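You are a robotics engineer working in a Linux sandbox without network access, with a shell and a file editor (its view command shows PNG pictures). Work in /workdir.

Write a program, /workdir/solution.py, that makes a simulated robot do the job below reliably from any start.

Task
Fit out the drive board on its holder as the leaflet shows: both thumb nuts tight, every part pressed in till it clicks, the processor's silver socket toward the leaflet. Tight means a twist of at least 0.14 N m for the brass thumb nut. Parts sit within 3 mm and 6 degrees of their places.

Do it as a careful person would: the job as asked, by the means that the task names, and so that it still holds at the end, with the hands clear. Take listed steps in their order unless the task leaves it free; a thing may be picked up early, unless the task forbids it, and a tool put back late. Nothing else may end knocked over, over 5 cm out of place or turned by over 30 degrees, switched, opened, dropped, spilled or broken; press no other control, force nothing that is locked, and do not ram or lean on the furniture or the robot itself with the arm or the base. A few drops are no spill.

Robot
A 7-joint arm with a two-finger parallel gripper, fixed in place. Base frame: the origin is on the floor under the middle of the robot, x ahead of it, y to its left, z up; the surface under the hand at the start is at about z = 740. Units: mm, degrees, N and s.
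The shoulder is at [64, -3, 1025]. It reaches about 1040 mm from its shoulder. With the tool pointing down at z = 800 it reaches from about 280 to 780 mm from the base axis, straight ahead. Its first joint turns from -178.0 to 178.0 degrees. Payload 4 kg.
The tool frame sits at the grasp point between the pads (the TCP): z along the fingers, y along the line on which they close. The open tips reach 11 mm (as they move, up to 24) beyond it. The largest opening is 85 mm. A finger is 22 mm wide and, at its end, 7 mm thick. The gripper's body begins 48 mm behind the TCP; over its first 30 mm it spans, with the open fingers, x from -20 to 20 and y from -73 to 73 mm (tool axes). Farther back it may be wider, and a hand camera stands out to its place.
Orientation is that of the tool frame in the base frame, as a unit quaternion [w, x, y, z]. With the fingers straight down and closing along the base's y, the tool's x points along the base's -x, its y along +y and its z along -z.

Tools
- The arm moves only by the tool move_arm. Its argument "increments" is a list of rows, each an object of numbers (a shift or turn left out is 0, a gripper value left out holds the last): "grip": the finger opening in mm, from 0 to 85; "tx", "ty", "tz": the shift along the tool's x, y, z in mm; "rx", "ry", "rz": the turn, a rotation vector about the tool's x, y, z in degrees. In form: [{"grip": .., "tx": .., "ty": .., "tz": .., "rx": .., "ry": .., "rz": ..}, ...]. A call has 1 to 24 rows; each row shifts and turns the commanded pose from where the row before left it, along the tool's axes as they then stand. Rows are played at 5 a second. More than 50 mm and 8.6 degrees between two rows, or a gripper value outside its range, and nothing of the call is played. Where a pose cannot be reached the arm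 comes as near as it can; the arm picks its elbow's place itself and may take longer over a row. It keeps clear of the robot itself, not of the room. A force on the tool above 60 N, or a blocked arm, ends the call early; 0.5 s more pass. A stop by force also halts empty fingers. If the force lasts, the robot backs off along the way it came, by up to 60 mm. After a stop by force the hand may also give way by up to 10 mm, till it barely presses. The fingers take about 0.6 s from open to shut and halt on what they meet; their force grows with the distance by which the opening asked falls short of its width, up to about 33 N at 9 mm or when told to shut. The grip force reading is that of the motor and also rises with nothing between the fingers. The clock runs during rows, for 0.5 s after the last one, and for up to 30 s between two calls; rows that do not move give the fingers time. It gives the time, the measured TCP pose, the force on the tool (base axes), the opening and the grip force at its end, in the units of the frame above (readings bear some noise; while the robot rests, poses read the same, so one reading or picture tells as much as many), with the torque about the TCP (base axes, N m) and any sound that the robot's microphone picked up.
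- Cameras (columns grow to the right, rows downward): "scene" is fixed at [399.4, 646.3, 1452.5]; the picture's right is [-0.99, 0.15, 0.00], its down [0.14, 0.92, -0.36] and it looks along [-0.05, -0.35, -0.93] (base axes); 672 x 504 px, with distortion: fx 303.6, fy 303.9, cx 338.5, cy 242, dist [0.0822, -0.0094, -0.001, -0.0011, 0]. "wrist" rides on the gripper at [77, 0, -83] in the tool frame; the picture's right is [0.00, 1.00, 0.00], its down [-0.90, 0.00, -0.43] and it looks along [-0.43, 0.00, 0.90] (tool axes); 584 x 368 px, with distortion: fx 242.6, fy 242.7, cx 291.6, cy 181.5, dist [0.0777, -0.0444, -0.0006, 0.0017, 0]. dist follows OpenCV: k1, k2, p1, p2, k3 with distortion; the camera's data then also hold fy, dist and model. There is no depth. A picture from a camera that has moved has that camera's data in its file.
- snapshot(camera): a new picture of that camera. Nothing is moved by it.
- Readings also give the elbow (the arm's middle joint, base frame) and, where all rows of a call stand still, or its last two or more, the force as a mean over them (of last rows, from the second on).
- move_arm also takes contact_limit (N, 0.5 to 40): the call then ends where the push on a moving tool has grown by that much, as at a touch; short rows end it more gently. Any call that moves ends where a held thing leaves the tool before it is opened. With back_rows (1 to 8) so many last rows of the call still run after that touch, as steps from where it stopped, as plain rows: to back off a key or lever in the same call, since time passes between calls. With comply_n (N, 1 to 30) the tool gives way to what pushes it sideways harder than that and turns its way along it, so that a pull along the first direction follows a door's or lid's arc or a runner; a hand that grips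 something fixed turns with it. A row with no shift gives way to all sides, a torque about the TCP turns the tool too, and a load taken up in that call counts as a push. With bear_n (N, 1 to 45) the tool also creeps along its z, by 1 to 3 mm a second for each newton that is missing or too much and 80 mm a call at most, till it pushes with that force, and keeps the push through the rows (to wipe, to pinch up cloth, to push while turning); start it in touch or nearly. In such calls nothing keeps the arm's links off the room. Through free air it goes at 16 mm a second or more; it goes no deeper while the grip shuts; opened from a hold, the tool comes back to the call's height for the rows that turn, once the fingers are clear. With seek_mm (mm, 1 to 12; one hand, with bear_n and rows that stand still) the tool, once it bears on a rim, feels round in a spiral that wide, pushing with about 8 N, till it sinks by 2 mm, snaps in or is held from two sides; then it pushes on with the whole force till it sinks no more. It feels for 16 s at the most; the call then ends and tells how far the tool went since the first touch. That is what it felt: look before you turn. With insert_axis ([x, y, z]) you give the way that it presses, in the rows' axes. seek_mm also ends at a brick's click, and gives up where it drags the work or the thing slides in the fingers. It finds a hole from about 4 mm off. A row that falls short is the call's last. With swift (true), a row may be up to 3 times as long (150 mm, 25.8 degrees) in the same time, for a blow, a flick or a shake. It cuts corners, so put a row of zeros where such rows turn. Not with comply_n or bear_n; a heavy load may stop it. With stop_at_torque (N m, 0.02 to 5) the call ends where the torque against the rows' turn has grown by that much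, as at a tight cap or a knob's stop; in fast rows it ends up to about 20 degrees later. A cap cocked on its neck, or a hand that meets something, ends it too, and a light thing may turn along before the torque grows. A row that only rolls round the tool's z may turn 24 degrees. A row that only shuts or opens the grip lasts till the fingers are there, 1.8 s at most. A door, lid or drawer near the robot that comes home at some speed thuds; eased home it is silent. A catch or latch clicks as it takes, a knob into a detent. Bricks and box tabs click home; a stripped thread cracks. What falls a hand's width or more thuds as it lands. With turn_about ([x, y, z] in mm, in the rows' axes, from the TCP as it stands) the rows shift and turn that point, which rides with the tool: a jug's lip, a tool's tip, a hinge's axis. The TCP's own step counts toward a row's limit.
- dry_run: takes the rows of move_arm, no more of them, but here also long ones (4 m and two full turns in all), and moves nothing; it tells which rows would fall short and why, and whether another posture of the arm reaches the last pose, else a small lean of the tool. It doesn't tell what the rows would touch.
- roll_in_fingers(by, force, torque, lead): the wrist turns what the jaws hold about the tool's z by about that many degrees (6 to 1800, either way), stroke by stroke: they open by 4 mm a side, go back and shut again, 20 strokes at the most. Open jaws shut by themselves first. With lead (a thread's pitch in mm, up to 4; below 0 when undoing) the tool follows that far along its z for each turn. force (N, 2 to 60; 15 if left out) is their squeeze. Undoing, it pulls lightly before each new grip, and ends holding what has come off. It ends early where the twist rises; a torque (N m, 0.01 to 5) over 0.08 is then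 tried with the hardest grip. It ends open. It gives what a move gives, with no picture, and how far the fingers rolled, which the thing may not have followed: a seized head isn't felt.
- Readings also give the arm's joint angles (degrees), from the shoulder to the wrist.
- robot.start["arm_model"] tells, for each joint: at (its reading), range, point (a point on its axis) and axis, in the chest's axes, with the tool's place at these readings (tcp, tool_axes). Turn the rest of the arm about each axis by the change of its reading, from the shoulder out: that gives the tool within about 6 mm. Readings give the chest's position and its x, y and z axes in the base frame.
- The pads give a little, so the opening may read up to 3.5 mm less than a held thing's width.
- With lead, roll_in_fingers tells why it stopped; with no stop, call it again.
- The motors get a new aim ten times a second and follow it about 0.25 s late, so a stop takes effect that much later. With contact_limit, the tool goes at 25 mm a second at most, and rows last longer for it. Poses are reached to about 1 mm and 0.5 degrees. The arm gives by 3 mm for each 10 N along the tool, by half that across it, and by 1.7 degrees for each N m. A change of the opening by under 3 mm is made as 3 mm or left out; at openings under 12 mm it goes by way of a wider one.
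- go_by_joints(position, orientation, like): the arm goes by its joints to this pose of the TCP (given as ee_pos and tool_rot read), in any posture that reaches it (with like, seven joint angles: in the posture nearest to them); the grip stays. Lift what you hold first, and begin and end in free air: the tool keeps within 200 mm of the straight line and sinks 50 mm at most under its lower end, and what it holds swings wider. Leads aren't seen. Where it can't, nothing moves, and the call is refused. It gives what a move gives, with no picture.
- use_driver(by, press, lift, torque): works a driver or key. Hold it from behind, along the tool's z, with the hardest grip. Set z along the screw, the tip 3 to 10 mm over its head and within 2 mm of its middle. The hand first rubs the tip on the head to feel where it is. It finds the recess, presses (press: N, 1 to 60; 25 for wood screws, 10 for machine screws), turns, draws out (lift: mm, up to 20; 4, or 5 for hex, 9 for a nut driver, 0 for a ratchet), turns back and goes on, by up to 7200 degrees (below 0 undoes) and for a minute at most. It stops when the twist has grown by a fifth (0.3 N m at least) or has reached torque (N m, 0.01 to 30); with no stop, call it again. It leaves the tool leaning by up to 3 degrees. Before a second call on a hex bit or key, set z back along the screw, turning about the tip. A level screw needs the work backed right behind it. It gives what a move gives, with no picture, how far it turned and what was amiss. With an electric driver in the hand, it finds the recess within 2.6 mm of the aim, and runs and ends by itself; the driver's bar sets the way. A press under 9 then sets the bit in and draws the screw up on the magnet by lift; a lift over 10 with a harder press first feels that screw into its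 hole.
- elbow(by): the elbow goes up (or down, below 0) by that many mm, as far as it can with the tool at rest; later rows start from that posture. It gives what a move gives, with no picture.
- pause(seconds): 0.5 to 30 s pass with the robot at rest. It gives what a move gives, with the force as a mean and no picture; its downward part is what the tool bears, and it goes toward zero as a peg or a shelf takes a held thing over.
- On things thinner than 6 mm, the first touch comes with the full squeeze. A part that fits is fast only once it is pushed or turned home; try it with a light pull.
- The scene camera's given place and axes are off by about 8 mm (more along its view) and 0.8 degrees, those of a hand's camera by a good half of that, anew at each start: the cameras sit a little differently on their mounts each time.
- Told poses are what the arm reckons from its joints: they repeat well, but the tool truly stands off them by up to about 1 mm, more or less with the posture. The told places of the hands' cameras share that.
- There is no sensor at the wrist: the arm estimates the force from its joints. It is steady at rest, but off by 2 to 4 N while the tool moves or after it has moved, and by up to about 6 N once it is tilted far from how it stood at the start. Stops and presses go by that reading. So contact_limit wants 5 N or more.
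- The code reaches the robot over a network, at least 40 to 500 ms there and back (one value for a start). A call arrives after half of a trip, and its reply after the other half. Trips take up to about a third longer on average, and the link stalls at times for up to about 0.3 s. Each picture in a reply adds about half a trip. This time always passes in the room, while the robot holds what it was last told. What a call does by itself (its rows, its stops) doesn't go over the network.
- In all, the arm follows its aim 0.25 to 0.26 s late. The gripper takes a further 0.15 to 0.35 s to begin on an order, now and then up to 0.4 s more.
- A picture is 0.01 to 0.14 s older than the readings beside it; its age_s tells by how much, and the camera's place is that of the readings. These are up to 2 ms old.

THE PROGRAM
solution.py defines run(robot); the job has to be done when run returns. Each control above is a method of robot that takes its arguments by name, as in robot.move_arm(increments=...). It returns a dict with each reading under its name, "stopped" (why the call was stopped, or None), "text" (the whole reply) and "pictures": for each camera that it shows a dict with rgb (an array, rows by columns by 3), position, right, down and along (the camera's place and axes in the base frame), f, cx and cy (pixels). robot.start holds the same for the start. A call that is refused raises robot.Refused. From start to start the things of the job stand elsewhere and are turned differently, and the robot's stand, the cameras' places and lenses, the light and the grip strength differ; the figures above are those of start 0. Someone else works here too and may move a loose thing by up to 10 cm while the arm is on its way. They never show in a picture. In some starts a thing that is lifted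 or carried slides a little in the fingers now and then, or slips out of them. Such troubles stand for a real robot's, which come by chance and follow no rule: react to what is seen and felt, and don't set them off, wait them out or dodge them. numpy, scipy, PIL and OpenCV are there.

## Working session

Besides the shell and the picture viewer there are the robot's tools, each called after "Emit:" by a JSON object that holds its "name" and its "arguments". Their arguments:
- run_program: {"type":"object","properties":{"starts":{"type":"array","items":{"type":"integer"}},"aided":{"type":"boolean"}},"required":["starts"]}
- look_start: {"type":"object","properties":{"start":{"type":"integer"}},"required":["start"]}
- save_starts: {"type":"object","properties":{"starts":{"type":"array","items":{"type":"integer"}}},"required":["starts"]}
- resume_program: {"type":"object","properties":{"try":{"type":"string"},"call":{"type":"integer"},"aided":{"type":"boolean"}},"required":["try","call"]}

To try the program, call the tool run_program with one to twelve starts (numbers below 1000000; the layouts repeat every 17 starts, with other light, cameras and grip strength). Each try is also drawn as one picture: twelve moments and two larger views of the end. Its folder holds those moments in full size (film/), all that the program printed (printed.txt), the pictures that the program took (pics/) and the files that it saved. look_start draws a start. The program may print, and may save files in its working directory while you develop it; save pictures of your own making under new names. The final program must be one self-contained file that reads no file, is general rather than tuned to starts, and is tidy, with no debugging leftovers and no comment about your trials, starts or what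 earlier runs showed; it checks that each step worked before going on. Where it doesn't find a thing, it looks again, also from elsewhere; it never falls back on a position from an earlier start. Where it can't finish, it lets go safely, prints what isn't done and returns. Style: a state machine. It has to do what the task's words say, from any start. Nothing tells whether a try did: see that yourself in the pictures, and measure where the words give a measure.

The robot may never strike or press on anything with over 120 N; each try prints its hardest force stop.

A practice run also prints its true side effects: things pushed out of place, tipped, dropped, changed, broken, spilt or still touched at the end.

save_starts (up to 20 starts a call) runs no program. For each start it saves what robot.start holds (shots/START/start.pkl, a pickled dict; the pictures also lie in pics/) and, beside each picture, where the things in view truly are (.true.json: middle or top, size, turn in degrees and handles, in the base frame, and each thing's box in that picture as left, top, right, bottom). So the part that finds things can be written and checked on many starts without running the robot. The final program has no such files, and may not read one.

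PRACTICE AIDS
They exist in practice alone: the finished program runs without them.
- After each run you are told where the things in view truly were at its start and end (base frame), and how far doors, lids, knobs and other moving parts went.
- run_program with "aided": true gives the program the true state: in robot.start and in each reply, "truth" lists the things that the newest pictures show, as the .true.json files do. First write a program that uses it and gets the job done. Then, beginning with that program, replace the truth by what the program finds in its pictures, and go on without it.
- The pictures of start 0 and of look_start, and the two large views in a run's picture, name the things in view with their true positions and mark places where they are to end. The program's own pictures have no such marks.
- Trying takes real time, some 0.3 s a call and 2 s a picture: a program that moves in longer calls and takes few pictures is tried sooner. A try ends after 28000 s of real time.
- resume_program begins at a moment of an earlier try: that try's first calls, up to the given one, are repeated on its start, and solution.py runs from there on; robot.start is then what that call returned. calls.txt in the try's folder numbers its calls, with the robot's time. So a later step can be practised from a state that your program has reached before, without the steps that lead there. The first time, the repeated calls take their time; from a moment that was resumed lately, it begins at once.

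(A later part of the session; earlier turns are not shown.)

```bash
cd /workdir; ls; ls dev dev/src; wc -l dev/src/*; cat dev/build.sh; cat dev/src/10_geometry.py dev/src/20_render.py
```

```text
__pycache__
dev
pics
runs
shots
solution.py
start0
dev:
a.png
b.png
boardposes.pkl
build.sh
cal0.pkl
cal_0.pkl
cal_1.pkl
cal_10.pkl
cal_11.pkl
cal_12.pkl
cal_13.pkl
cal_14.pkl
cal_15.pkl
cal_16.pkl
cal_2.pkl
cal_3.pkl
cal_4.pkl
cal_5.pkl
cal_6.pkl
cal_7.pkl
cal_8.pkl
cal_9.pkl
crops.py
e1.py
e2.py
e3.py
explib.py
g1.py
geo.py
lib.py
m0.png
m1.png
m2.png
mont.py
o1.txt
o2.txt
q1.py
q10.py
q11.py
q2.py
q3.py
q4.py
q5.py
q6.py
q7.py
q8.pkl
q8.py
q9.py
r0.pkl
r1.pkl
r9.pkl
src
src_old
targets.pkl
v1.py
v10.py
v2.py
v3.py
v4.py
v5.py
v6.py
v7.py
v8.py
v9.py
x0.py
x1.py
x2.py

dev/src:
10_geometry.py
20_render.py
30_fit.py
40_arm.py
50_parts.py
52_board.py
53_kinds.py
55_view.py
60_ground.py
65_locate.py
66_recognise.py
   83 dev/src/10_geometry.py
  163 dev/src/20_render.py
  180 dev/src/30_fit.py
  122 dev/src/40_arm.py
   40 dev/src/50_parts.py
   43 dev/src/52_board.py
   36 dev/src/53_kinds.py
   76 dev/src/55_view.py
  136 dev/src/60_ground.py
   91 dev/src/65_locate.py
   79 dev/src/66_recognise.py
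 1049 total
#!/bin/bash
cd /workdir/dev; cat src/*.py "$@" > ../solution.py; python3 -m py_compile ../solution.py
import itertools
from collections import namedtuple

import cv2
import numpy as np
from scipy.spatial.transform import Rotation

# ---------------------------------------------------------------------------
# Geometry. Poses are 4 x 4 matrices; lengths are in mm and angles in degrees.
# ---------------------------------------------------------------------------

X, Y, Z = np.eye(3)


def shift(*xyz):
    pose = np.eye(4)
    pose[:3, 3] = np.hstack(xyz)
    return pose


def turn(axis, degrees=1.0):
    pose = np.eye(4)
    pose[:3, :3] = cv2.Rodrigues(np.radians(degrees) * np.asarray(axis, float))[0]
    return pose


def inverse(pose):
    back = np.eye(4)
    back[:3, :3] = pose[:3, :3].T
    back[:3, 3] = -pose[:3, :3].T @ pose[:3, 3]
    return back


def carry(pose, points):
    return np.asarray(points, float) @ pose[:3, :3].T + pose[:3, 3]


def placed(pose, position):
    """The orientation of pose at another position."""
    moved = pose.copy()
    moved[:3, 3] = position
    return moved


def raised(pose, height):
    return shift(0, 0, height) @ pose


def rotation_vector(pose):
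    return Rotation.from_matrix(pose[:3, :3]).as_rotvec(degrees=True)


def nudge(six):
    """The pose for a shift and a rotation vector."""
    return shift(six[:3]) @ turn(six[3:])


def difference(a, b):
    """Shift and rotation vector that lead from pose a to pose b, in a's axes."""
    step = inverse(a) @ b
    return np.r_[step[:3, 3], rotation_vector(step)]


def wrap(degrees):
    return (degrees + 180.0) % 360.0 - 180.0


def bearing(vector):
    return np.degrees(np.arctan2(vector[1], vector[0]))


def toward(degrees):
    return turn(Z, degrees)[:3, 0]


def norm(vector):
    return float(np.linalg.norm(vector))


def unit(vector):
    return np.asarray(vector, float) / norm(vector)


# ---------------------------------------------------------------------------
# Pictures, and shapes drawn into them
# ---------------------------------------------------------------------------

class Lens:
    """Pinhole camera with OpenCV distortion."""

    def __init__(self, picture):
        self.focal = np.array([picture["f"], picture.get("fy", picture["f"])], float)
        self.centre = np.array([picture["cx"], picture["cy"]], float) - 0.5
        self.dist = np.array(picture.get("dist", np.zeros(5)), float)
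        self.height, self.width = picture["rgb"].shape[:2]

    def project(self, points):
        """Pixels of points in the camera's frame; points out of sight land outside the picture."""
        flat = points[..., :2] / np.maximum(points[..., 2:], 1.0)
        x, y = flat[..., 0], flat[..., 1]
        k1, k2, p1, p2, k3 = self.dist
        r2 = np.minimum(x * x + y * y, 2.2)
        radial = 1 + r2 * (k1 + r2 * (k2 + r2 * k3))
        cross = 2 * np.clip(x * y, -2, 2)
        u = x * radial + p1 * cross + p2 * (r2 + 2 * np.minimum(x * x, 2.2))
        v = y * radial + p2 * cross + p1 * (r2 + 2 * np.minimum(y * y, 2.2))
        return np.stack([u, v], -1) * self.focal + self.centre

    def rays(self, pixels):
        matrix = np.array([[self.focal[0], 0, self.centre[0]], [0, self.focal[1], self.centre[1]], [0, 0, 1]])
        flat = cv2.undistortPoints(np.asarray(pixels, float).reshape(-1, 1, 2), matrix, self.dist).reshape(-1, 2)
        return np.c_[flat, np.ones(len(flat))]


def box(material, x, y, z):
    """A solid between the given limits; one number stands for a width about zero."""
    (x0, x1), (y0, y1) = [(-a / 2, a / 2) if np.isscalar(a) else sorted(a) for a in (x, y)]
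    return material, np.array([[x0, y0], [x1, y0], [x1, y1], [x0, y1]], float), z


def disc(material, diameter, z, at=(0, 0), sides=16, phase=0.0):
    angles = np.radians(phase) + np.arange(sides) * 2 * np.pi / sides
    return material, np.c_[np.cos(angles), np.sin(angles)] * diameter / 2 + at, z


def shifted(solids, x, y, z):
    return [(material, outline + (x, y), (low + z, high + z)) for material, outline, (low, high) in solids]


class Shape:
    """Upright convex prisms. Faces of one material that look the same way share a paint, unless they gleam."""

    def __init__(self, solids):
        self.faces, self.paints, self.first, self.materials = [], [], [], []
        corners, planes, owners, normals, known = [], [], [], [], {}
        for index, (material, outline, (low, high)) in enumerate(solids):
            base, n = len(corners), len(outline)
            self.first.append(base)
            corners += [(x, y, z) for z in (low, high) for x, y in outline]
            faces = [(range(n), -Z, -low, "under"), (range(n, 2 * n), Z, high, "top")]
            for i in range(n):
                j = (i + 1) % n
                normal = unit([outline[j][1] - outline[i][1], outline[i][0] - outline[j][0], 0])
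                sector = int(np.floor(bearing(normal) / 45 + 0.51)) % 8
                faces.append(((i, j, j + n, i + n), normal, normal[:2] @ outline[i], sector))
            for ring, normal, offset, side in faces if high - low > 0.1 else faces[:2]:
                key = (index if material == "gleam" else material, side)
                if key not in known:
                    known[key] = len(self.materials)
                    self.materials.append(material)
                    normals.append(normal)
                self.faces.append(base + np.array(ring))
                self.paints.append(known[key])
                owners.append(index)
                planes.append([*normal, offset])
        self.corners, self.planes, self.owner, self.normals = map(np.array, (corners, planes, owners, normals))
        self.low, self.high = self.corners.min(0), self.corners.max(0)
        self.middle = (self.low + self.high) / 2


def drawing_order(bodies):
    """The faces of (shape, pose in the camera's frame) pairs that face the camera, the farthest first."""
    corners, planes, owners, firsts, faces, paints = [], [], [], [], [], []
    n_corners = n_solids = n_paints = 0
    for shape, pose in bodies:
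        normals = shape.planes[:, :3] @ pose[:3, :3].T
        corners.append(carry(pose, shape.corners))
        planes.append(np.c_[normals, shape.planes[:, 3] + normals @ pose[:3, 3]])
        owners.append(shape.owner + n_solids)
        firsts += [n_corners + first for first in shape.first]
        faces += [n_corners + ring for ring in shape.faces]
        paints += [1 + n_paints + paint for paint in shape.paints]
        n_corners += len(shape.corners)
        n_solids += len(shape.first)
        n_paints += len(shape.materials)
    corners, planes, owners = np.vstack(corners), np.vstack(planes), np.hstack(owners)
    facing = planes[:, 3] < 0
    gaps = np.minimum.reduceat(planes[:, :3] @ corners.T, firsts, axis=1) - planes[:, 3:]
    starts = np.searchsorted(owners, np.arange(n_solids))
    ahead = np.maximum.reduceat(np.where(facing[:, None], gaps, -1e6), starts, axis=0)
    behind = np.maximum.reduceat(np.where(facing[:, None], -1e6, gaps), starts, axis=0)
    before = np.maximum(ahead, behind.T)
    hides = (before > before.T) & (before.T < -1e-3)
    waiting, order = np.ones(n_solids, bool), []
    while waiting.any():
        debts = np.where(waiting, hides[waiting].sum(0), n_solids)
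        ready = np.flatnonzero(debts == 0) if debts.min() == 0 else [debts.argmin()]
        order += list(ready)
        waiting[ready] = False
    shown = np.flatnonzero(facing)
    shown = shown[np.argsort(np.argsort(order)[owners[shown]], kind="stable")]
    return [(faces[i], paints[i]) for i in shown], n_paints + 1


class Window:
    """A rectangle of a picture that shapes are drawn into."""

    def __init__(self, lens, pixels, margin, blur, fine=4):
        size = [lens.width, lens.height]
        self.low = np.clip(np.floor(pixels.min(0) - margin), 0, size).astype(int)
        self.high = np.clip(np.ceil(pixels.max(0) + margin), 0, size).astype(int)
        self.width, self.height = self.high - self.low
        self.lens, self.blur, self.fine = lens, blur, fine
        rows, columns = np.arange(self.height * fine) // fine, np.arange(self.width * fine) // fine
        self.index = (rows[:, None] * self.width + columns).ravel()

    def cut(self, image):
        return image[self.low[1]:self.high[1], self.low[0]:self.high[0]]

    def labels(self, bodies, order):
        pixels = self.lens.project(np.vstack([carry(pose, shape.corners) for shape, pose in bodies]))
        pixels = np.round(np.clip((pixels - self.low + 0.5) * self.fine - 0.5, -2e4, 2e4) * 16).astype(np.int32)
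        canvas = np.zeros((self.height * self.fine, self.width * self.fine), np.uint8)
        for ring, paint in order:
            cv2.fillConvexPoly(canvas, pixels[ring], paint, cv2.LINE_8, 4)
        return canvas

    def coverage(self, bodies, order, n_paints):
        """For each pixel, the share that each paint takes of it; paint 0 is the background."""
        counts = np.bincount(self.index * n_paints + self.labels(bodies, order).ravel(),
                             minlength=self.height * self.width * n_paints)
        shares = counts.astype(np.float32).reshape(self.height, self.width, n_paints) / self.fine ** 2
        return cv2.GaussianBlur(shares, (0, 0), self.blur)

    def painted(self, bodies, order, colours, background):
        table = np.zeros((len(colours) + 1, 4), np.float32)
        table[0, 3], table[1:, :3] = 1, colours
        image = cv2.resize(table.take(self.labels(bodies, order), axis=0), (self.width, self.height),
                           interpolation=cv2.INTER_AREA)
        image = cv2.GaussianBlur(image, (0, 0), self.blur)
        return image[..., :3] + image[..., 3:] * background


def fill_in(image, known, reach):
    """The image with its unknown pixels continued smoothly from the known ones around them."""
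    weight = known.astype(np.float32)
    stack = np.dstack([image * weight[..., None], weight])
    spread = cv2.GaussianBlur(stack, (0, 0), reach) + 0.01 * cv2.GaussianBlur(stack, (0, 0), 3 * reach)
    spread += 1e-5 * (stack.mean((0, 1)) + 1e-4)
    return spread[..., :-1] / spread[..., -1:]


def grown(mask, pixels):
    return cv2.distanceTransform((~mask).astype(np.uint8), cv2.DIST_L2, 3) <= pixels
```

```bash
cd /workdir; cat dev/src/30_fit.py dev/src/40_arm.py
```

```text
# ---------------------------------------------------------------------------
# Fitting a shape's pose to pictures
# ---------------------------------------------------------------------------

# Colour against the table's; least shade of a flank and of a face that looks up; greatest shade; how far the hue may stray.
MATERIALS = {
    "brass": ((0.80, 0.56, 0.14), 0.1, 0.5, 2.2, 0.15),
    "gleam": ((0.95, 0.73, 0.27), 0.2, 0.55, 1.9, 0.4),
    "gold": ((0.80, 0.72, 0.52), 0.4, 0.7, 1.7, 0.15),
    "pin": ((0.90, 0.76, 0.43), 0.2, 0.55, 1.8, 0.15),
    "solder": ((1.2, 1.1, 1.15), 0.2, 0.6, 1.7, 0.25),
    "steel": ((1.0, 1.0, 1.0), 0.15, 0.4, 1.9, 0.06),
    "black": ((0.25, 0.25, 0.24), 0.1, 0.1, 1.7, 0.04),
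    "rubber": ((0.25, 0.25, 0.25), 0.1, 0.1, 3.5, 0.05),
    "grey": ((0.74, 0.74, 0.75), 0.25, 0.75, 1.4, 0.04),
    "white": ((1.0, 1.0, 0.97), 0.25, 0.65, 1.7, 0.05),
    "red": ((0.88, 0.25, 0.23), 0.2, 0.6, 1.4, 0.14),
    "purple": ((0.54, 0.30, 0.78), 0.2, 0.6, 1.4, 0.12),
    "blue": ((0.42, 0.50, 0.75), 0.3, 0.6, 1.4, 0.14),
    "orange": ((1.14, 0.63, 0.36), 0.3, 0.7, 1.4, 0.15),
    "yellow": ((1.2, 1.0, 0.38), 0.3, 0.7, 1.3, 0.17),
    "green": ((0.42, 0.80, 0.49), 0.25, 0.7, 1.4, 0.1),
    "board": ((0.12, 0.42, 0.2), 0.3, 0.3, 2.0, 0.2),
}
MISFIT = 0.2
FREE_ROWS = 192

# A picture with the pose of some frame in the camera's frame, and the known bodies (in that frame) that it shows.
Sight = namedtuple("Sight", "image lens eye blur bodies")


class Patch:
    """The part of a sight round a shape, to be compared with drawings of that shape."""

    def __init__(self, sight, shape, pose, margin, fine=4, focus=None):
        self.sight, self.shape = sight, shape
        points = shape.corners if focus is None else focus
        self.window = Window(sight.lens, sight.lens.project(carry(sight.eye @ pose, points)), margin, sight.blur, fine)
        self.usable = min(self.window.width, self.window.height) > margin + 3
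        self.image = self.window.cut(sight.image)
        self.others = [(other, sight.eye @ where) for other, where in sight.bodies]
        names = shape.materials + [name for other, _ in sight.bodies for name in other.materials]
        self.hue = np.array([MATERIALS[name][0] for name in names])
        self.dimmest, self.dimmest_up, self.brightest, self.stray = np.array([MATERIALS[name][1:] for name in names]).T
        self.upness = np.hstack([np.zeros(len(shape.materials))] + [other.normals @ where[2, :3] for other, where in sight.bodies])
        self.background = None

    def bodies(self, pose):
        return [(self.shape, self.sight.eye @ pose)] + self.others

    def compare(self, pose, gap=None):
        """Draws the shape in the colours that suit the picture best and returns the misfit.

        With gap, the background is taken anew from the pixels that far from the shape."""
        self.order, n_paints = drawing_order(self.bodies(pose))
        shares = self.window.coverage(self.bodies(pose), self.order, n_paints)
        self.cover = shares[..., 1:1 + len(self.shape.materials)].sum(2)
        self.open = shares[..., 0] > 0.97
        if gap is not None:
            clear = ~grown(self.cover > 0.5, gap + self.sight.blur) & self.open
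            self.background = fill_in(self.image, clear, 1.0 + 0.4 * gap)
        wanted = (self.image - shares[..., :1] * self.background).reshape(-1, 3)
        mix = shares[..., 1:].reshape(len(wanted), -1)
        colours = np.linalg.solve(mix.T @ mix + 0.5 * np.eye(n_paints - 1), mix.T @ wanted + 0.4 * self.hue)
        self.upness[:len(self.shape.materials)] = self.shape.normals @ pose[2, :3]
        shade = np.clip((colours * self.hue).sum(1) / (self.hue ** 2).sum(1),
                        np.interp(self.upness, (0.2, 1), (0, 1)) * (self.dimmest_up - self.dimmest) + self.dimmest, self.brightest)
        stray = colours - shade[:, None] * self.hue
        allowed = np.minimum(1, self.stray / (np.linalg.norm(stray, axis=1) + 1e-6))
        self.colours = shade[:, None] * self.hue + allowed[:, None] * stray
        self.residual = wanted - mix @ self.colours
        self.errors = (self.residual ** 2).sum(1) / MISFIT ** 2
        return float(np.log1p(self.errors).sum())

    def equations(self, pose, neighbours):
        """Normal equations for a step from the last compared pose toward pairs of neighbouring poses."""
        def drawn(where):
            return self.window.painted(self.bodies(where), self.order, self.colours, self.background)
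        slopes = np.stack([(drawn(ahead) - drawn(behind)).reshape(-1, 3) / 2 for ahead, behind in neighbours], -1)
        weighted = (slopes / (1 + self.errors[:, None, None])).reshape(-1, len(neighbours)) / MISFIT ** 2
        return weighted.T @ slopes.reshape(-1, len(neighbours)), weighted.T @ self.residual.ravel()


def moved_about(pose, centre, six):
    return shift(centre) @ nudge(six) @ shift(-centre) @ pose


def refine(patches, pose, freedom, gaps, stiffness=0.0):
    """Gauss-Newton steps along the rows of freedom (shift and turn), one for each background gap.

    Returns the pose and how firmly the pictures hold it along those rows."""
    shape = patches[0].shape
    distance = np.mean([norm(carry(patch.sight.eye @ pose, shape.middle)) for patch in patches])
    pixel = distance / patches[0].sight.lens.focal[0]
    arm = np.radians(norm(shape.high - shape.low) / 3)
    freedom = np.asarray(freedom, float)
    probes = 0.4 * pixel / np.hypot(np.linalg.norm(freedom[:, :3], axis=1), arm * np.linalg.norm(freedom[:, 3:], axis=1))
    springs = np.broadcast_to(stiffness, len(freedom)) * probes ** 2
    gone = np.zeros(len(freedom))
    for index, gap in enumerate(gaps):
        centre = carry(pose, shape.middle)
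        neighbours = [(moved_about(pose, centre, row), moved_about(pose, centre, -row))
                      for row in freedom * probes[:, None]]
        firmness, pull = np.diag(springs + 0.05), -springs * gone
        for patch in patches:
            patch.compare(pose, gap)
            matrix, vector = patch.equations(pose, neighbours)
            firmness, pull = firmness + matrix, pull + vector
        step = np.linalg.solve(firmness, pull) * (1.5 if index < len(gaps) - 2 else 1.0)
        step *= min(1, 5 / (np.abs(step).max() + 1e-9))
        gone += step
        pose = moved_about(pose, centre, (step * probes) @ freedom)
    return pose, firmness / np.outer(probes, probes)


# Points of a body, the pixels they show at, and for each a direction (over its scatter) in which that pixel counts.
Marks = namedtuple("Marks", "points pixels weights")


def joined(many):
    return Marks(*[np.vstack([np.empty((0, width))] + [marks[i] for marks in many]) for i, width in enumerate((3, 2, 2))])


def mark_errors(marks, lens, pose):
    return ((lens.project(carry(pose, marks.points)) - marks.pixels) * marks.weights).sum(1)


def landmark(sight, shape, pose, anchor):
    """Where a small shape shows in the picture, as marks on its anchor."""
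    patch = Patch(sight, shape, pose, 9)
    if not patch.usable:
        return joined([])
    found, firmness = refine([patch], pose, np.c_[sight.eye[:2, :3], np.zeros((2, 3))], (3, 2.5, 2, 1.5, 1.5))
    point = carry(sight.eye @ found, anchor)
    values, vectors = np.linalg.eigh(firmness * (point[2] / sight.lens.focal[0]) ** 2)
    return Marks(np.array([anchor] * 2), np.array([sight.lens.project(point)] * 2), (vectors / np.sqrt(0.01 + 1 / values)).T)


def edge_marks(feature, lens, pose, start, end, outward, search, count, scatter=0.4):
    """Marks along a straight edge, where the feature image rises most on the way outward."""
    points = np.linspace(start, end, count)
    pixels, onward, beyond = [lens.project(carry(pose, points + step)) for step in (0, unit(np.subtract(end, start)), outward)]
    along = (onward - pixels) / (np.linalg.norm(onward - pixels, axis=1, keepdims=True) + 1e-9)
    across = along[:, ::-1] * [1, -1]
    across *= np.sign(((beyond - pixels) * across).sum(1, keepdims=True))
    offsets = np.arange(-search - 2, search + 2.01, 0.5)
    grid = (pixels[:, None, None] + offsets[None, :, None, None] * across[:, None, None]
            + np.arange(-1.5, 1.6)[None, None, :, None] * along[:, None, None]).astype(np.float32)
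    samples = cv2.remap(feature, grid.reshape(count, -1, 2), None, cv2.INTER_CUBIC).reshape(count, -1, 4).mean(2)
    rises = np.array([np.convolve(row, [1, 2, 2, 0, -2, -2, -1], "valid") for row in samples]) / 5
    best = rises[:, 1:-1].argmax(1) + 1
    before, peak, after = [rises[np.arange(count), best + i] for i in (-1, 0, 1)]
    found = offsets[3 + best] + 0.25 * (before - after) / np.minimum(before - 2 * peak + after, -1e-6)
    inside = ((grid > 1) & (grid < [lens.width - 2, lens.height - 2])).all((1, 2, 3))
    good = inside & (peak > 0.08) & (peak >= np.maximum(before, after))
    return Marks(points[good], (pixels + found[:, None] * across)[good], across[good] / scatter)


def outline_marks(feature, lens, pose, size, heights, search, both_rims=True):
    """Marks along the silhouette of a flat rectangular plate."""
    eye = inverse(pose)[:3, 3]
    found = []
    for outward, along in ((X, Y), (-X, Y), (Y, X), (-Y, X)):
        reach, length = abs(outward[:2] @ size) / 2, abs(along[:2] @ size) / 2 - 4
        flank_shows = outward @ eye > reach
        middle = outward * reach + Z * heights[0 if flank_shows and both_rims else 1]
        found.append(edge_marks(feature, lens, pose, middle - along * length, middle + along * length, outward,
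                                search, int(length / 3), 1.2 if flank_shows else 0.5))
    return joined(found)


def clear_of_hand(pixels):
    """Whether these pixels of the wrist camera lie beyond the fingers and the gripper's body."""
    return (pixels[..., 1] < FREE_ROWS) & (pixels[..., 1] > 0)


def chosen(marks, keep):
    return Marks(*[column[keep] for column in marks])


# ---------------------------------------------------------------------------
# The arm
# ---------------------------------------------------------------------------

class Kinematics:
    """The arm with its elbow up and its third joint at zero."""

    def __init__(self, start):
        model = start["arm_model"]
        points = np.array(model["point"], float)
        self.shoulder = np.array([*points[0, :2], points[1, 2]]) + start["chest position"]
        self.upper, self.fore = norm(points[3] - points[1]), norm(points[5] - points[3])
        self.hand = norm(model["tcp"] - points[5])

    def joints(self, pose):
        """Joint angles for a tool pose, or None where it is out of comfortable reach."""
        wrist = pose[:3, 3] - self.hand * pose[:3, 2] - self.shoulder
        span = norm(wrist)
        if not 255 < span < self.upper + self.fore - 6:
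            return None
        elbow = np.arccos((span ** 2 - self.upper ** 2 - self.fore ** 2) / (2 * self.upper * self.fore))
        lean = np.arctan2(np.hypot(*wrist[:2]), wrist[2]) - np.arctan2(self.fore * np.sin(elbow),
                                                                       self.upper + self.fore * np.cos(elbow))
        swing, lean, elbow = bearing(wrist), np.degrees(lean), np.degrees(elbow)
        rest = (turn(Z, swing) @ turn(Y, lean + elbow)).T @ pose @ turn(Z, 180)
        twist, bend = -bearing(rest[:2, 2]), np.degrees(np.arccos(np.clip(rest[2, 2], -1, 1)))
        roll = -bearing([-rest[2, 0], rest[2, 1]])
        if not (12 < bend < 112 and abs(twist) < 135 and abs(roll) < 160):
            return None
        return np.array([swing, lean, 0.0, elbow, twist, bend, roll])

    def pose(self, joints):
        swing, lean, _, elbow, twist, bend, roll = joints
        return (shift(self.shoulder) @ turn(Z, swing) @ turn(Y, lean) @ shift(0, 0, self.upper) @ turn(Y, elbow)
                @ shift(0, 0, self.fore) @ turn(Z, -twist) @ turn(Y, bend) @ turn(Z, 180 - roll) @ shift(0, 0, self.hand))

    def sweep(self, start, end):
        """Tool poses along the even change from one set of joint angles to another."""
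        count = int(np.abs(end - start).max() / 7) + 2
        return [self.pose(joints) for joints in np.linspace(start, end, count)]


def downward(position, heading, lean=0.0):
    """Fingers down with the camera toward heading; a positive lean tips the fingertips away from the camera's side."""
    return shift(position) @ turn(Z, heading) @ turn(X, 180) @ turn(Y, -lean)


def tip_reach(opening):
    """How far the fingertips reach beyond the TCP."""
    return np.sqrt(57.5 ** 2 - (opening / 2 - 5.5) ** 2) - 34


class Arm:
    """The robot's controls, with the commanded pose (aim) and the last readings."""

    def __init__(self, robot):
        self.robot = robot
        self.kinematics = Kinematics(robot.start)
        self.offset, self.samples = np.zeros(3), 0
        self.take(robot.start)
        self.aim = self.pose

    def take(self, reply):
        w, *xyz = reply["tool_rot"]
        self.pose = shift(reply["ee_pos"] + self.offset)
        self.pose[:3, :3] = Rotation.from_quat([*xyz, w]).as_matrix()
        self.reply = reply
        self.opening, self.force = reply["gripper_width"], np.array(reply["force"], float)
        self.angles = np.array(reply["joint angles"], float)
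        return reply

    def seen_at(self, pose):
        """Takes the camera's steadier word for the present pose, and keeps the readings in step with it."""
        self.samples = min(self.samples + 1, 8)
        change = (pose[:3, 3] - self.pose[:3, 3]) / self.samples
        self.offset, self.aim, self.pose = self.offset + change, shift(change) @ self.aim, pose

    def play(self, rows, **options):
        """Plays rows; returns whether they all ran."""
        for first in range(0, len(rows), 24):
            if self.take(self.robot.move_arm(increments=rows[first:first + 24], **options))["stopped"]:
                self.aim = self.pose
                return False
        return True

    def follow(self, poses, step=45.0, opening=None, **options):
        """Moves through the poses along straight lines; returns whether it got to the last."""
        rows = []
        for pose in poses:
            gap = difference(self.aim, pose)
            count = int(max(norm(gap[:3]) / step, norm(gap[3:]) / 8.0)) + 1
            start = self.aim
            for share in np.arange(1, count + 1) / count:
                here = start @ nudge(gap * share)
                rows.append(dict(zip(("tx", "ty", "tz", "rx", "ry", "rz"), map(float, difference(self.aim, here)))))
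                self.aim = here
        if opening is not None:
            rows[0]["grip"] = float(opening)
        return self.play(rows, **options)

    def move(self, pose, **options):
        return self.follow([pose], **options)

    def grip(self, opening):
        self.play([{"grip": float(opening)}])

    def settle(self, pose, tolerance=0.3, tries=5):
        """Moves to a pose and works the joints' sticking out of the error."""
        self.move(pose)
        for _ in range(tries):
            error = difference(self.pose, pose)
            if norm(error[:2]) < tolerance and norm(error[3:]) < 1.5 * tolerance:
                break
            self.move(self.aim @ nudge(0.7 * error))

    def by_joints(self, pose):
        *xyz, w = Rotation.from_matrix(pose[:3, :3]).as_quat()
        self.take(self.robot.go_by_joints(position=pose[:3, 3].tolist(), orientation=[float(v) for v in (w, *xyz)],
                                          like=self.kinematics.joints(pose).tolist()))
        self.aim = self.pose if self.reply["stopped"] else pose
```

```bash
cd /workdir; cat dev/src/50_parts.py dev/src/52_board.py dev/src/53_kinds.py dev/src/55_view.py
```

```text
# ---------------------------------------------------------------------------
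# The kit. A part's frame has its origin where it sits on its socket and the board's axes when seated.
# ---------------------------------------------------------------------------

def pin_rows(material, x, count, length):
    return [box(material, (side * x - 0.5, side * x + 0.5), (y - 0.55, y + 0.55), (-length, 0))
            for side in (-1, 1) for y in (np.arange(count) - (count - 1) / 2) * 2.54]


def headers(x, length):
    return [solid for side in (-x, x) for solid in (box("black", (side - 1.25, side + 1.25), length, (0, 2.5)),
                                                    box("solder", (side - 0.85, side + 0.85), length - 1, (4, 4.4)))]


def driver_shape(colour):
    fins = [box(colour, 10, (y - 0.7, y + 0.7), (6.2, 15.9)) for y in np.arange(-2, 3) * 3.15]
    return Shape([box(colour, 15.2, 20.3, (2.5, 4)), box(colour, 10, 14, (4, 6.2))]
                 + fins + headers(6.35, 20.3) + pin_rows("pin", 6.35, 8, 6.4))


def wedges(diameter, z):
    rim = np.roll(disc("gleam", diameter, z, sides=20, phase=9)[1], 1, axis=0)
    return [("gleam", np.vstack([np.zeros(2), np.roll(rim, -i, axis=0)[:3]]), z) for i in range(0, 20, 2)]


NUT = Shape([disc("brass", 21, (5.4, 14), sides=20, phase=9), disc("brass", 12, (0, 5.4), sides=20, phase=9),
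             disc("black", 5.8, (14.02, 14.04)), disc("black", 5.8, (-0.02, 0))] + wedges(21, (14, 14.02)))
BUZZER = Shape([disc("black", 17, (0, 12), sides=20, phase=9), disc("gold", 3, (12, 12.02), sides=8)]
               + [box("pin", (side * 3.5, side * 4.1), 7, (-6, 0)) for side in (-1, 1)])
KNOB = Shape([disc("grey", 18.7, (0, 15.7), sides=20, phase=9), disc("black", 14.6, (15.7, 16), sides=20),
              disc("black", 7, (-0.02, 0))])
RELAY = Shape([box("orange", 15.3, 18.8, (0, 15.3))] + pin_rows("steel", 5.1, 5, 6.6))
FUSE = Shape([box("yellow", 4.7, 18.8, (0, 12.2))] + [box("steel", 0.7, (side * 2, side * 7.4), (-6.9, 0)) for side in (-1, 1)])
TERMINAL = Shape([box("green", 20.7, 11.9, (0, 13.7)), box("green", 17.7, 7.5, (-7.9, 0))]
                 + [box("black", (x - 1.8, x + 1.8), (-6.0, -5.95), (3.5, 8.2)) for x in (-7, 0, 7)]
                 + [disc("steel", 4, (13.7, 14.1), (x, 0), 8) for x in (-7, 0, 7)])
PROCESSOR = Shape([box("blue", 17.8, 42.7, (2.5, 4)), box("steel", 11, (-13.3, 5), (4, 7.2)),
                   box("steel", 7.7, (13.9, 22.8), (4, 7.4)), box("steel", 3.5, (-19.3, -16.1), (4, 5))]
                  + headers(7.62, 38) + [box("pin", (side * 7.3, side * 7.9), 36, (-6.6, 0)) for side in (-1, 1)])


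def socket(width, length, height, slots, slot_width, slot_length):
    return [box("black", width, length, (0, height))] + [
        box("rubber", (x - slot_width / 2, x + slot_width / 2), slot_length, (height, height + 0.02)) for x in slots]


def frame(width, length, height, wall):
    return ([box("green", width, (side * length / 2, side * (length / 2 - wall)), (0, height)) for side in (-1, 1)]
            + [box("green", (side * width / 2, side * (width / 2 - wall)), length - 2 * wall, (0, height)) for side in (-1, 1)])


DRIVER_SOCKET = socket(19.1, 24.3, 8.5, (-6.35, 6.35), 3.1, 20)
TERMINAL_SOCKET = frame(23.05, 13.05, 9, 2)
SOCKETS = {
    (-66, 2): socket(21.5, 41.4, 8.3, (-7.62, 7.62), 3.4, 38.3),
    (-44, 38): DRIVER_SOCKET,
    (-4, 38): DRIVER_SOCKET,
    (36, 38): DRIVER_SOCKET,
    (-30, 0): socket(13.9, 13.8, 7.9, (-3.8, 3.8), 3.2, 10.2),
    (42, -1): socket(16.5, 16.5, 8.05, (-5, 5), 3.3, 12.9),
    (72, -1): socket(9.45, 20.9, 9, (0,), 3.9, 16.9),
    (-32, -44): TERMINAL_SOCKET,
    (4, -44): TERMINAL_SOCKET,
    (42, -42): [box("steel", 11.7, 11.7, (0, 6.1)), box("white", 5.4, 4.1, (6.1, 16.3))],
}
BOARD_SIZE, BOARD_THICKNESS = np.array([170.0, 120.0]), 1.6
HEAT_SINK = box("steel", (-1, 15), 30, (0, 26))
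BOARD = Shape([box("board", *BOARD_SIZE, (-BOARD_THICKNESS, 0)), HEAT_SINK]
              + [solid for at, solids in SOCKETS.items() for solid in shifted(solids, *at, 0)])

HOLDER_SIZE, HOLDER_THICKNESS, POST_TOP = np.array([191.7, 135.7]), 5.0, 18.0
POSTS = {(-76, 51): 0, (0, 22): 0, (0, -22): 0, (76, 51): 13, (-76, -51): 13, (76, -51): 6}


def post(at, stud):
    return [disc("brass", 10.3, (HOLDER_THICKNESS, POST_TOP), at, 6, 30)] + (
        [disc("steel", 4.8, (POST_TOP, POST_TOP + stud), at, 8)] if stud else [])


HOLDER = Shape([box("black", *HOLDER_SIZE, (0, HOLDER_THICKNESS))]
               + [solid for at, stud in POSTS.items() for solid in post(at, stud)])


class Kind:
    """A sort of part.

    colour: the material that gives it away; body: width, length, bottom and top of what the jaws can take;
    turns: how often it repeats in a full turn (0 for a round part); rests: the turns that lay it on each
    side it can rest on; grips: (closing axis, width, height of the fingertips) for fitting it."""

    def __init__(self, name, shape, colour, body, turns, rests, grips):
        self.name, self.shape, self.colour, self.turns, self.grips = name, shape, colour, turns, grips
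        self.body = np.array([[-body[0] / 2, -body[1] / 2, body[2]], [body[0] / 2, body[1] / 2, body[3]]])
        self.rests = [self.resting(turn(rest)) for rest in rests]

    def resting(self, pose):
        """That orientation, resting on the plane z = 0 with the part's middle over the origin."""
        pose = placed(pose, np.zeros(3)) @ shift(-self.shape.middle)
        return raised(pose, -carry(pose, self.shape.corners)[:, 2].min())


def driver(colour):
    return Kind(colour + " driver", driver_shape(colour), colour, (15.2, 20.3, 0, 3.9), 2,
                (103 * Y, 0 * Y, 105 * X, 180 * Y), [(X, 10, 4.6)])


NUTS = Kind("thumb nut", NUT, "brass", (21, 21, 5.4, 14), 0, (0 * Y, 50 * Y, 90 * Y, 180 * Y), [(X, 21, 4)])
PROCESSORS = Kind("processor", PROCESSOR, "blue", (17.8, 42.7, 0, 4), 1,
                  (0 * Y, 82 * Y, -82 * Y, 180 * Y), [(X, 17.8, -2.6)])
RED_DRIVER, PURPLE_DRIVER, WHITE_DRIVER = driver("red"), driver("purple"), driver("white")
BUZZERS = Kind("buzzer", BUZZER, "black", (17, 17, 0, 12), 0, (0 * Y, 90 * Y, 180 * Y), [(X, 17, 2)])
RELAYS = Kind("relay", RELAY, "orange", (15.3, 18.8, 0, 15.3), 2,
              (90 * Y, 0 * Y, 90 * X, 180 * Y), [(X, 15.3, 3), (Y, 18.8, 3)])
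FUSES = Kind("fuse", FUSE, "yellow", (4.7, 18.8, 0, 12.2), 2, (90 * Y, 90 * X, 180 * Y), [])
TERMINALS = Kind("terminal block", TERMINAL, "green", (20.7, 11.9, 0, 13.7), 1,
                 (-90 * X, 0 * X, 90 * X, 90 * Y, -90 * Y, 180 * Y), [(X, 20.7, 3), (Y, 11.9, 3)])
KNOBS = Kind("knob", KNOB, "black", (18.7, 18.7, 0, 15.7), 0, (0 * Y, 90 * Y, 180 * Y), [(X, 18.7, 4)])


# ---------------------------------------------------------------------------
# The wrist camera
# ---------------------------------------------------------------------------

TOLD_MOUNT = shift(76.8, 0, -83.3) @ turn(Y, -25.5) @ turn(Z, 90)


class Optics:
    """What is known of the wrist camera: its lens, its place on the hand and its blur."""

    def __init__(self, picture):
        self.lens, self.mount, self.blur = Lens(picture), TOLD_MOUNT, 0.7


class View:
    """A wrist picture, scaled so that the table is white, and the pose of the hand that took it."""

    def __init__(self, picture, optics):
        camera = shift(picture["position"])
        axes = np.array([picture["right"], picture["down"], picture["along"]], float).T
        camera[:3, :3] = Rotation.from_matrix(axes).as_matrix()
        self.hand, self.optics, self.lens = camera @ inverse(TOLD_MOUNT), optics, optics.lens
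        image = picture["rgb"].astype(np.float32)
        samples = image[:FREE_ROWS:3, ::3].reshape(-1, 3)
        light = samples.mean(1)
        plain = (light > 0.6 * np.percentile(light, 95)) & (np.ptp(samples, axis=1) < 0.3 * light)
        self.image = image / np.median(samples[plain] if plain.any() else samples, axis=0)
        self.ratio, self.busy = self.against_table()

    @property
    def camera(self):
        return self.hand @ self.optics.mount

    def sight(self, bodies=()):
        return Sight(self.image, self.lens, inverse(self.camera), self.optics.blur, bodies)

    def pixels(self, points):
        return self.lens.project(carry(inverse(self.camera), points))

    def shows(self, point, margin=0):
        column, row = self.pixels(point)
        return margin < column < self.lens.width - margin and margin < row < FREE_ROWS - margin

    def point(self, pixel, height):
        """Where the ray through a pixel meets the level plane at that height."""
        ray, origin = self.camera[:3, :3] @ self.lens.rays(pixel)[0], self.camera[:3, 3]
        return origin + ray * (height - origin[2]) / ray[2]

    def silhouette(self, bodies):
        """The pixels that these bodies cover."""
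        mask = np.zeros(self.image.shape[:2], np.uint8)
        for shape, pose in bodies:
            for corners in np.split(carry(inverse(self.camera) @ pose, shape.corners), shape.first[1:]):
                ends = np.linspace(corners, np.roll(corners, 1, axis=0), 6).reshape(-1, 3)
                if (ends[:, 2] > 20).any():
                    outline = self.lens.project(ends[ends[:, 2] > 20]).clip(-3e3, 3e3)
                    cv2.fillConvexPoly(mask, cv2.convexHull(np.round(outline).astype(np.int32)), 1)
        return mask > 0

    def against_table(self):
        """The picture over the bare table's local colour, and the pixels that show something else."""
        image = cv2.GaussianBlur(self.image, (0, 0), 0.7)
        small = cv2.resize(image, None, fx=0.25, fy=0.25, interpolation=cv2.INTER_AREA)
        bare = (colourfulness(small) < 0.08) & (abs(small.mean(2) - 0.95) < 0.25)
        table = cv2.resize(fill_in(small, bare, 4), image.shape[1::-1], interpolation=cv2.INTER_LINEAR)
        ratio = image / np.maximum(table, 0.3)
        light = ratio.mean(2)
        edges = cv2.morphologyEx(light, cv2.MORPH_GRADIENT, np.ones((3, 3))) > 0.16
        edged = cv2.erode(cv2.dilate(edges.astype(np.uint8), np.ones((5, 5))), np.ones((7, 7))) > 0
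        return ratio, edged | (colourfulness(ratio) > 0.16) | (light < 0.62) | (light > 1.17)


def colourfulness(image):
    return np.ptp(image, axis=-1) / (image.mean(-1) + 0.15)
```

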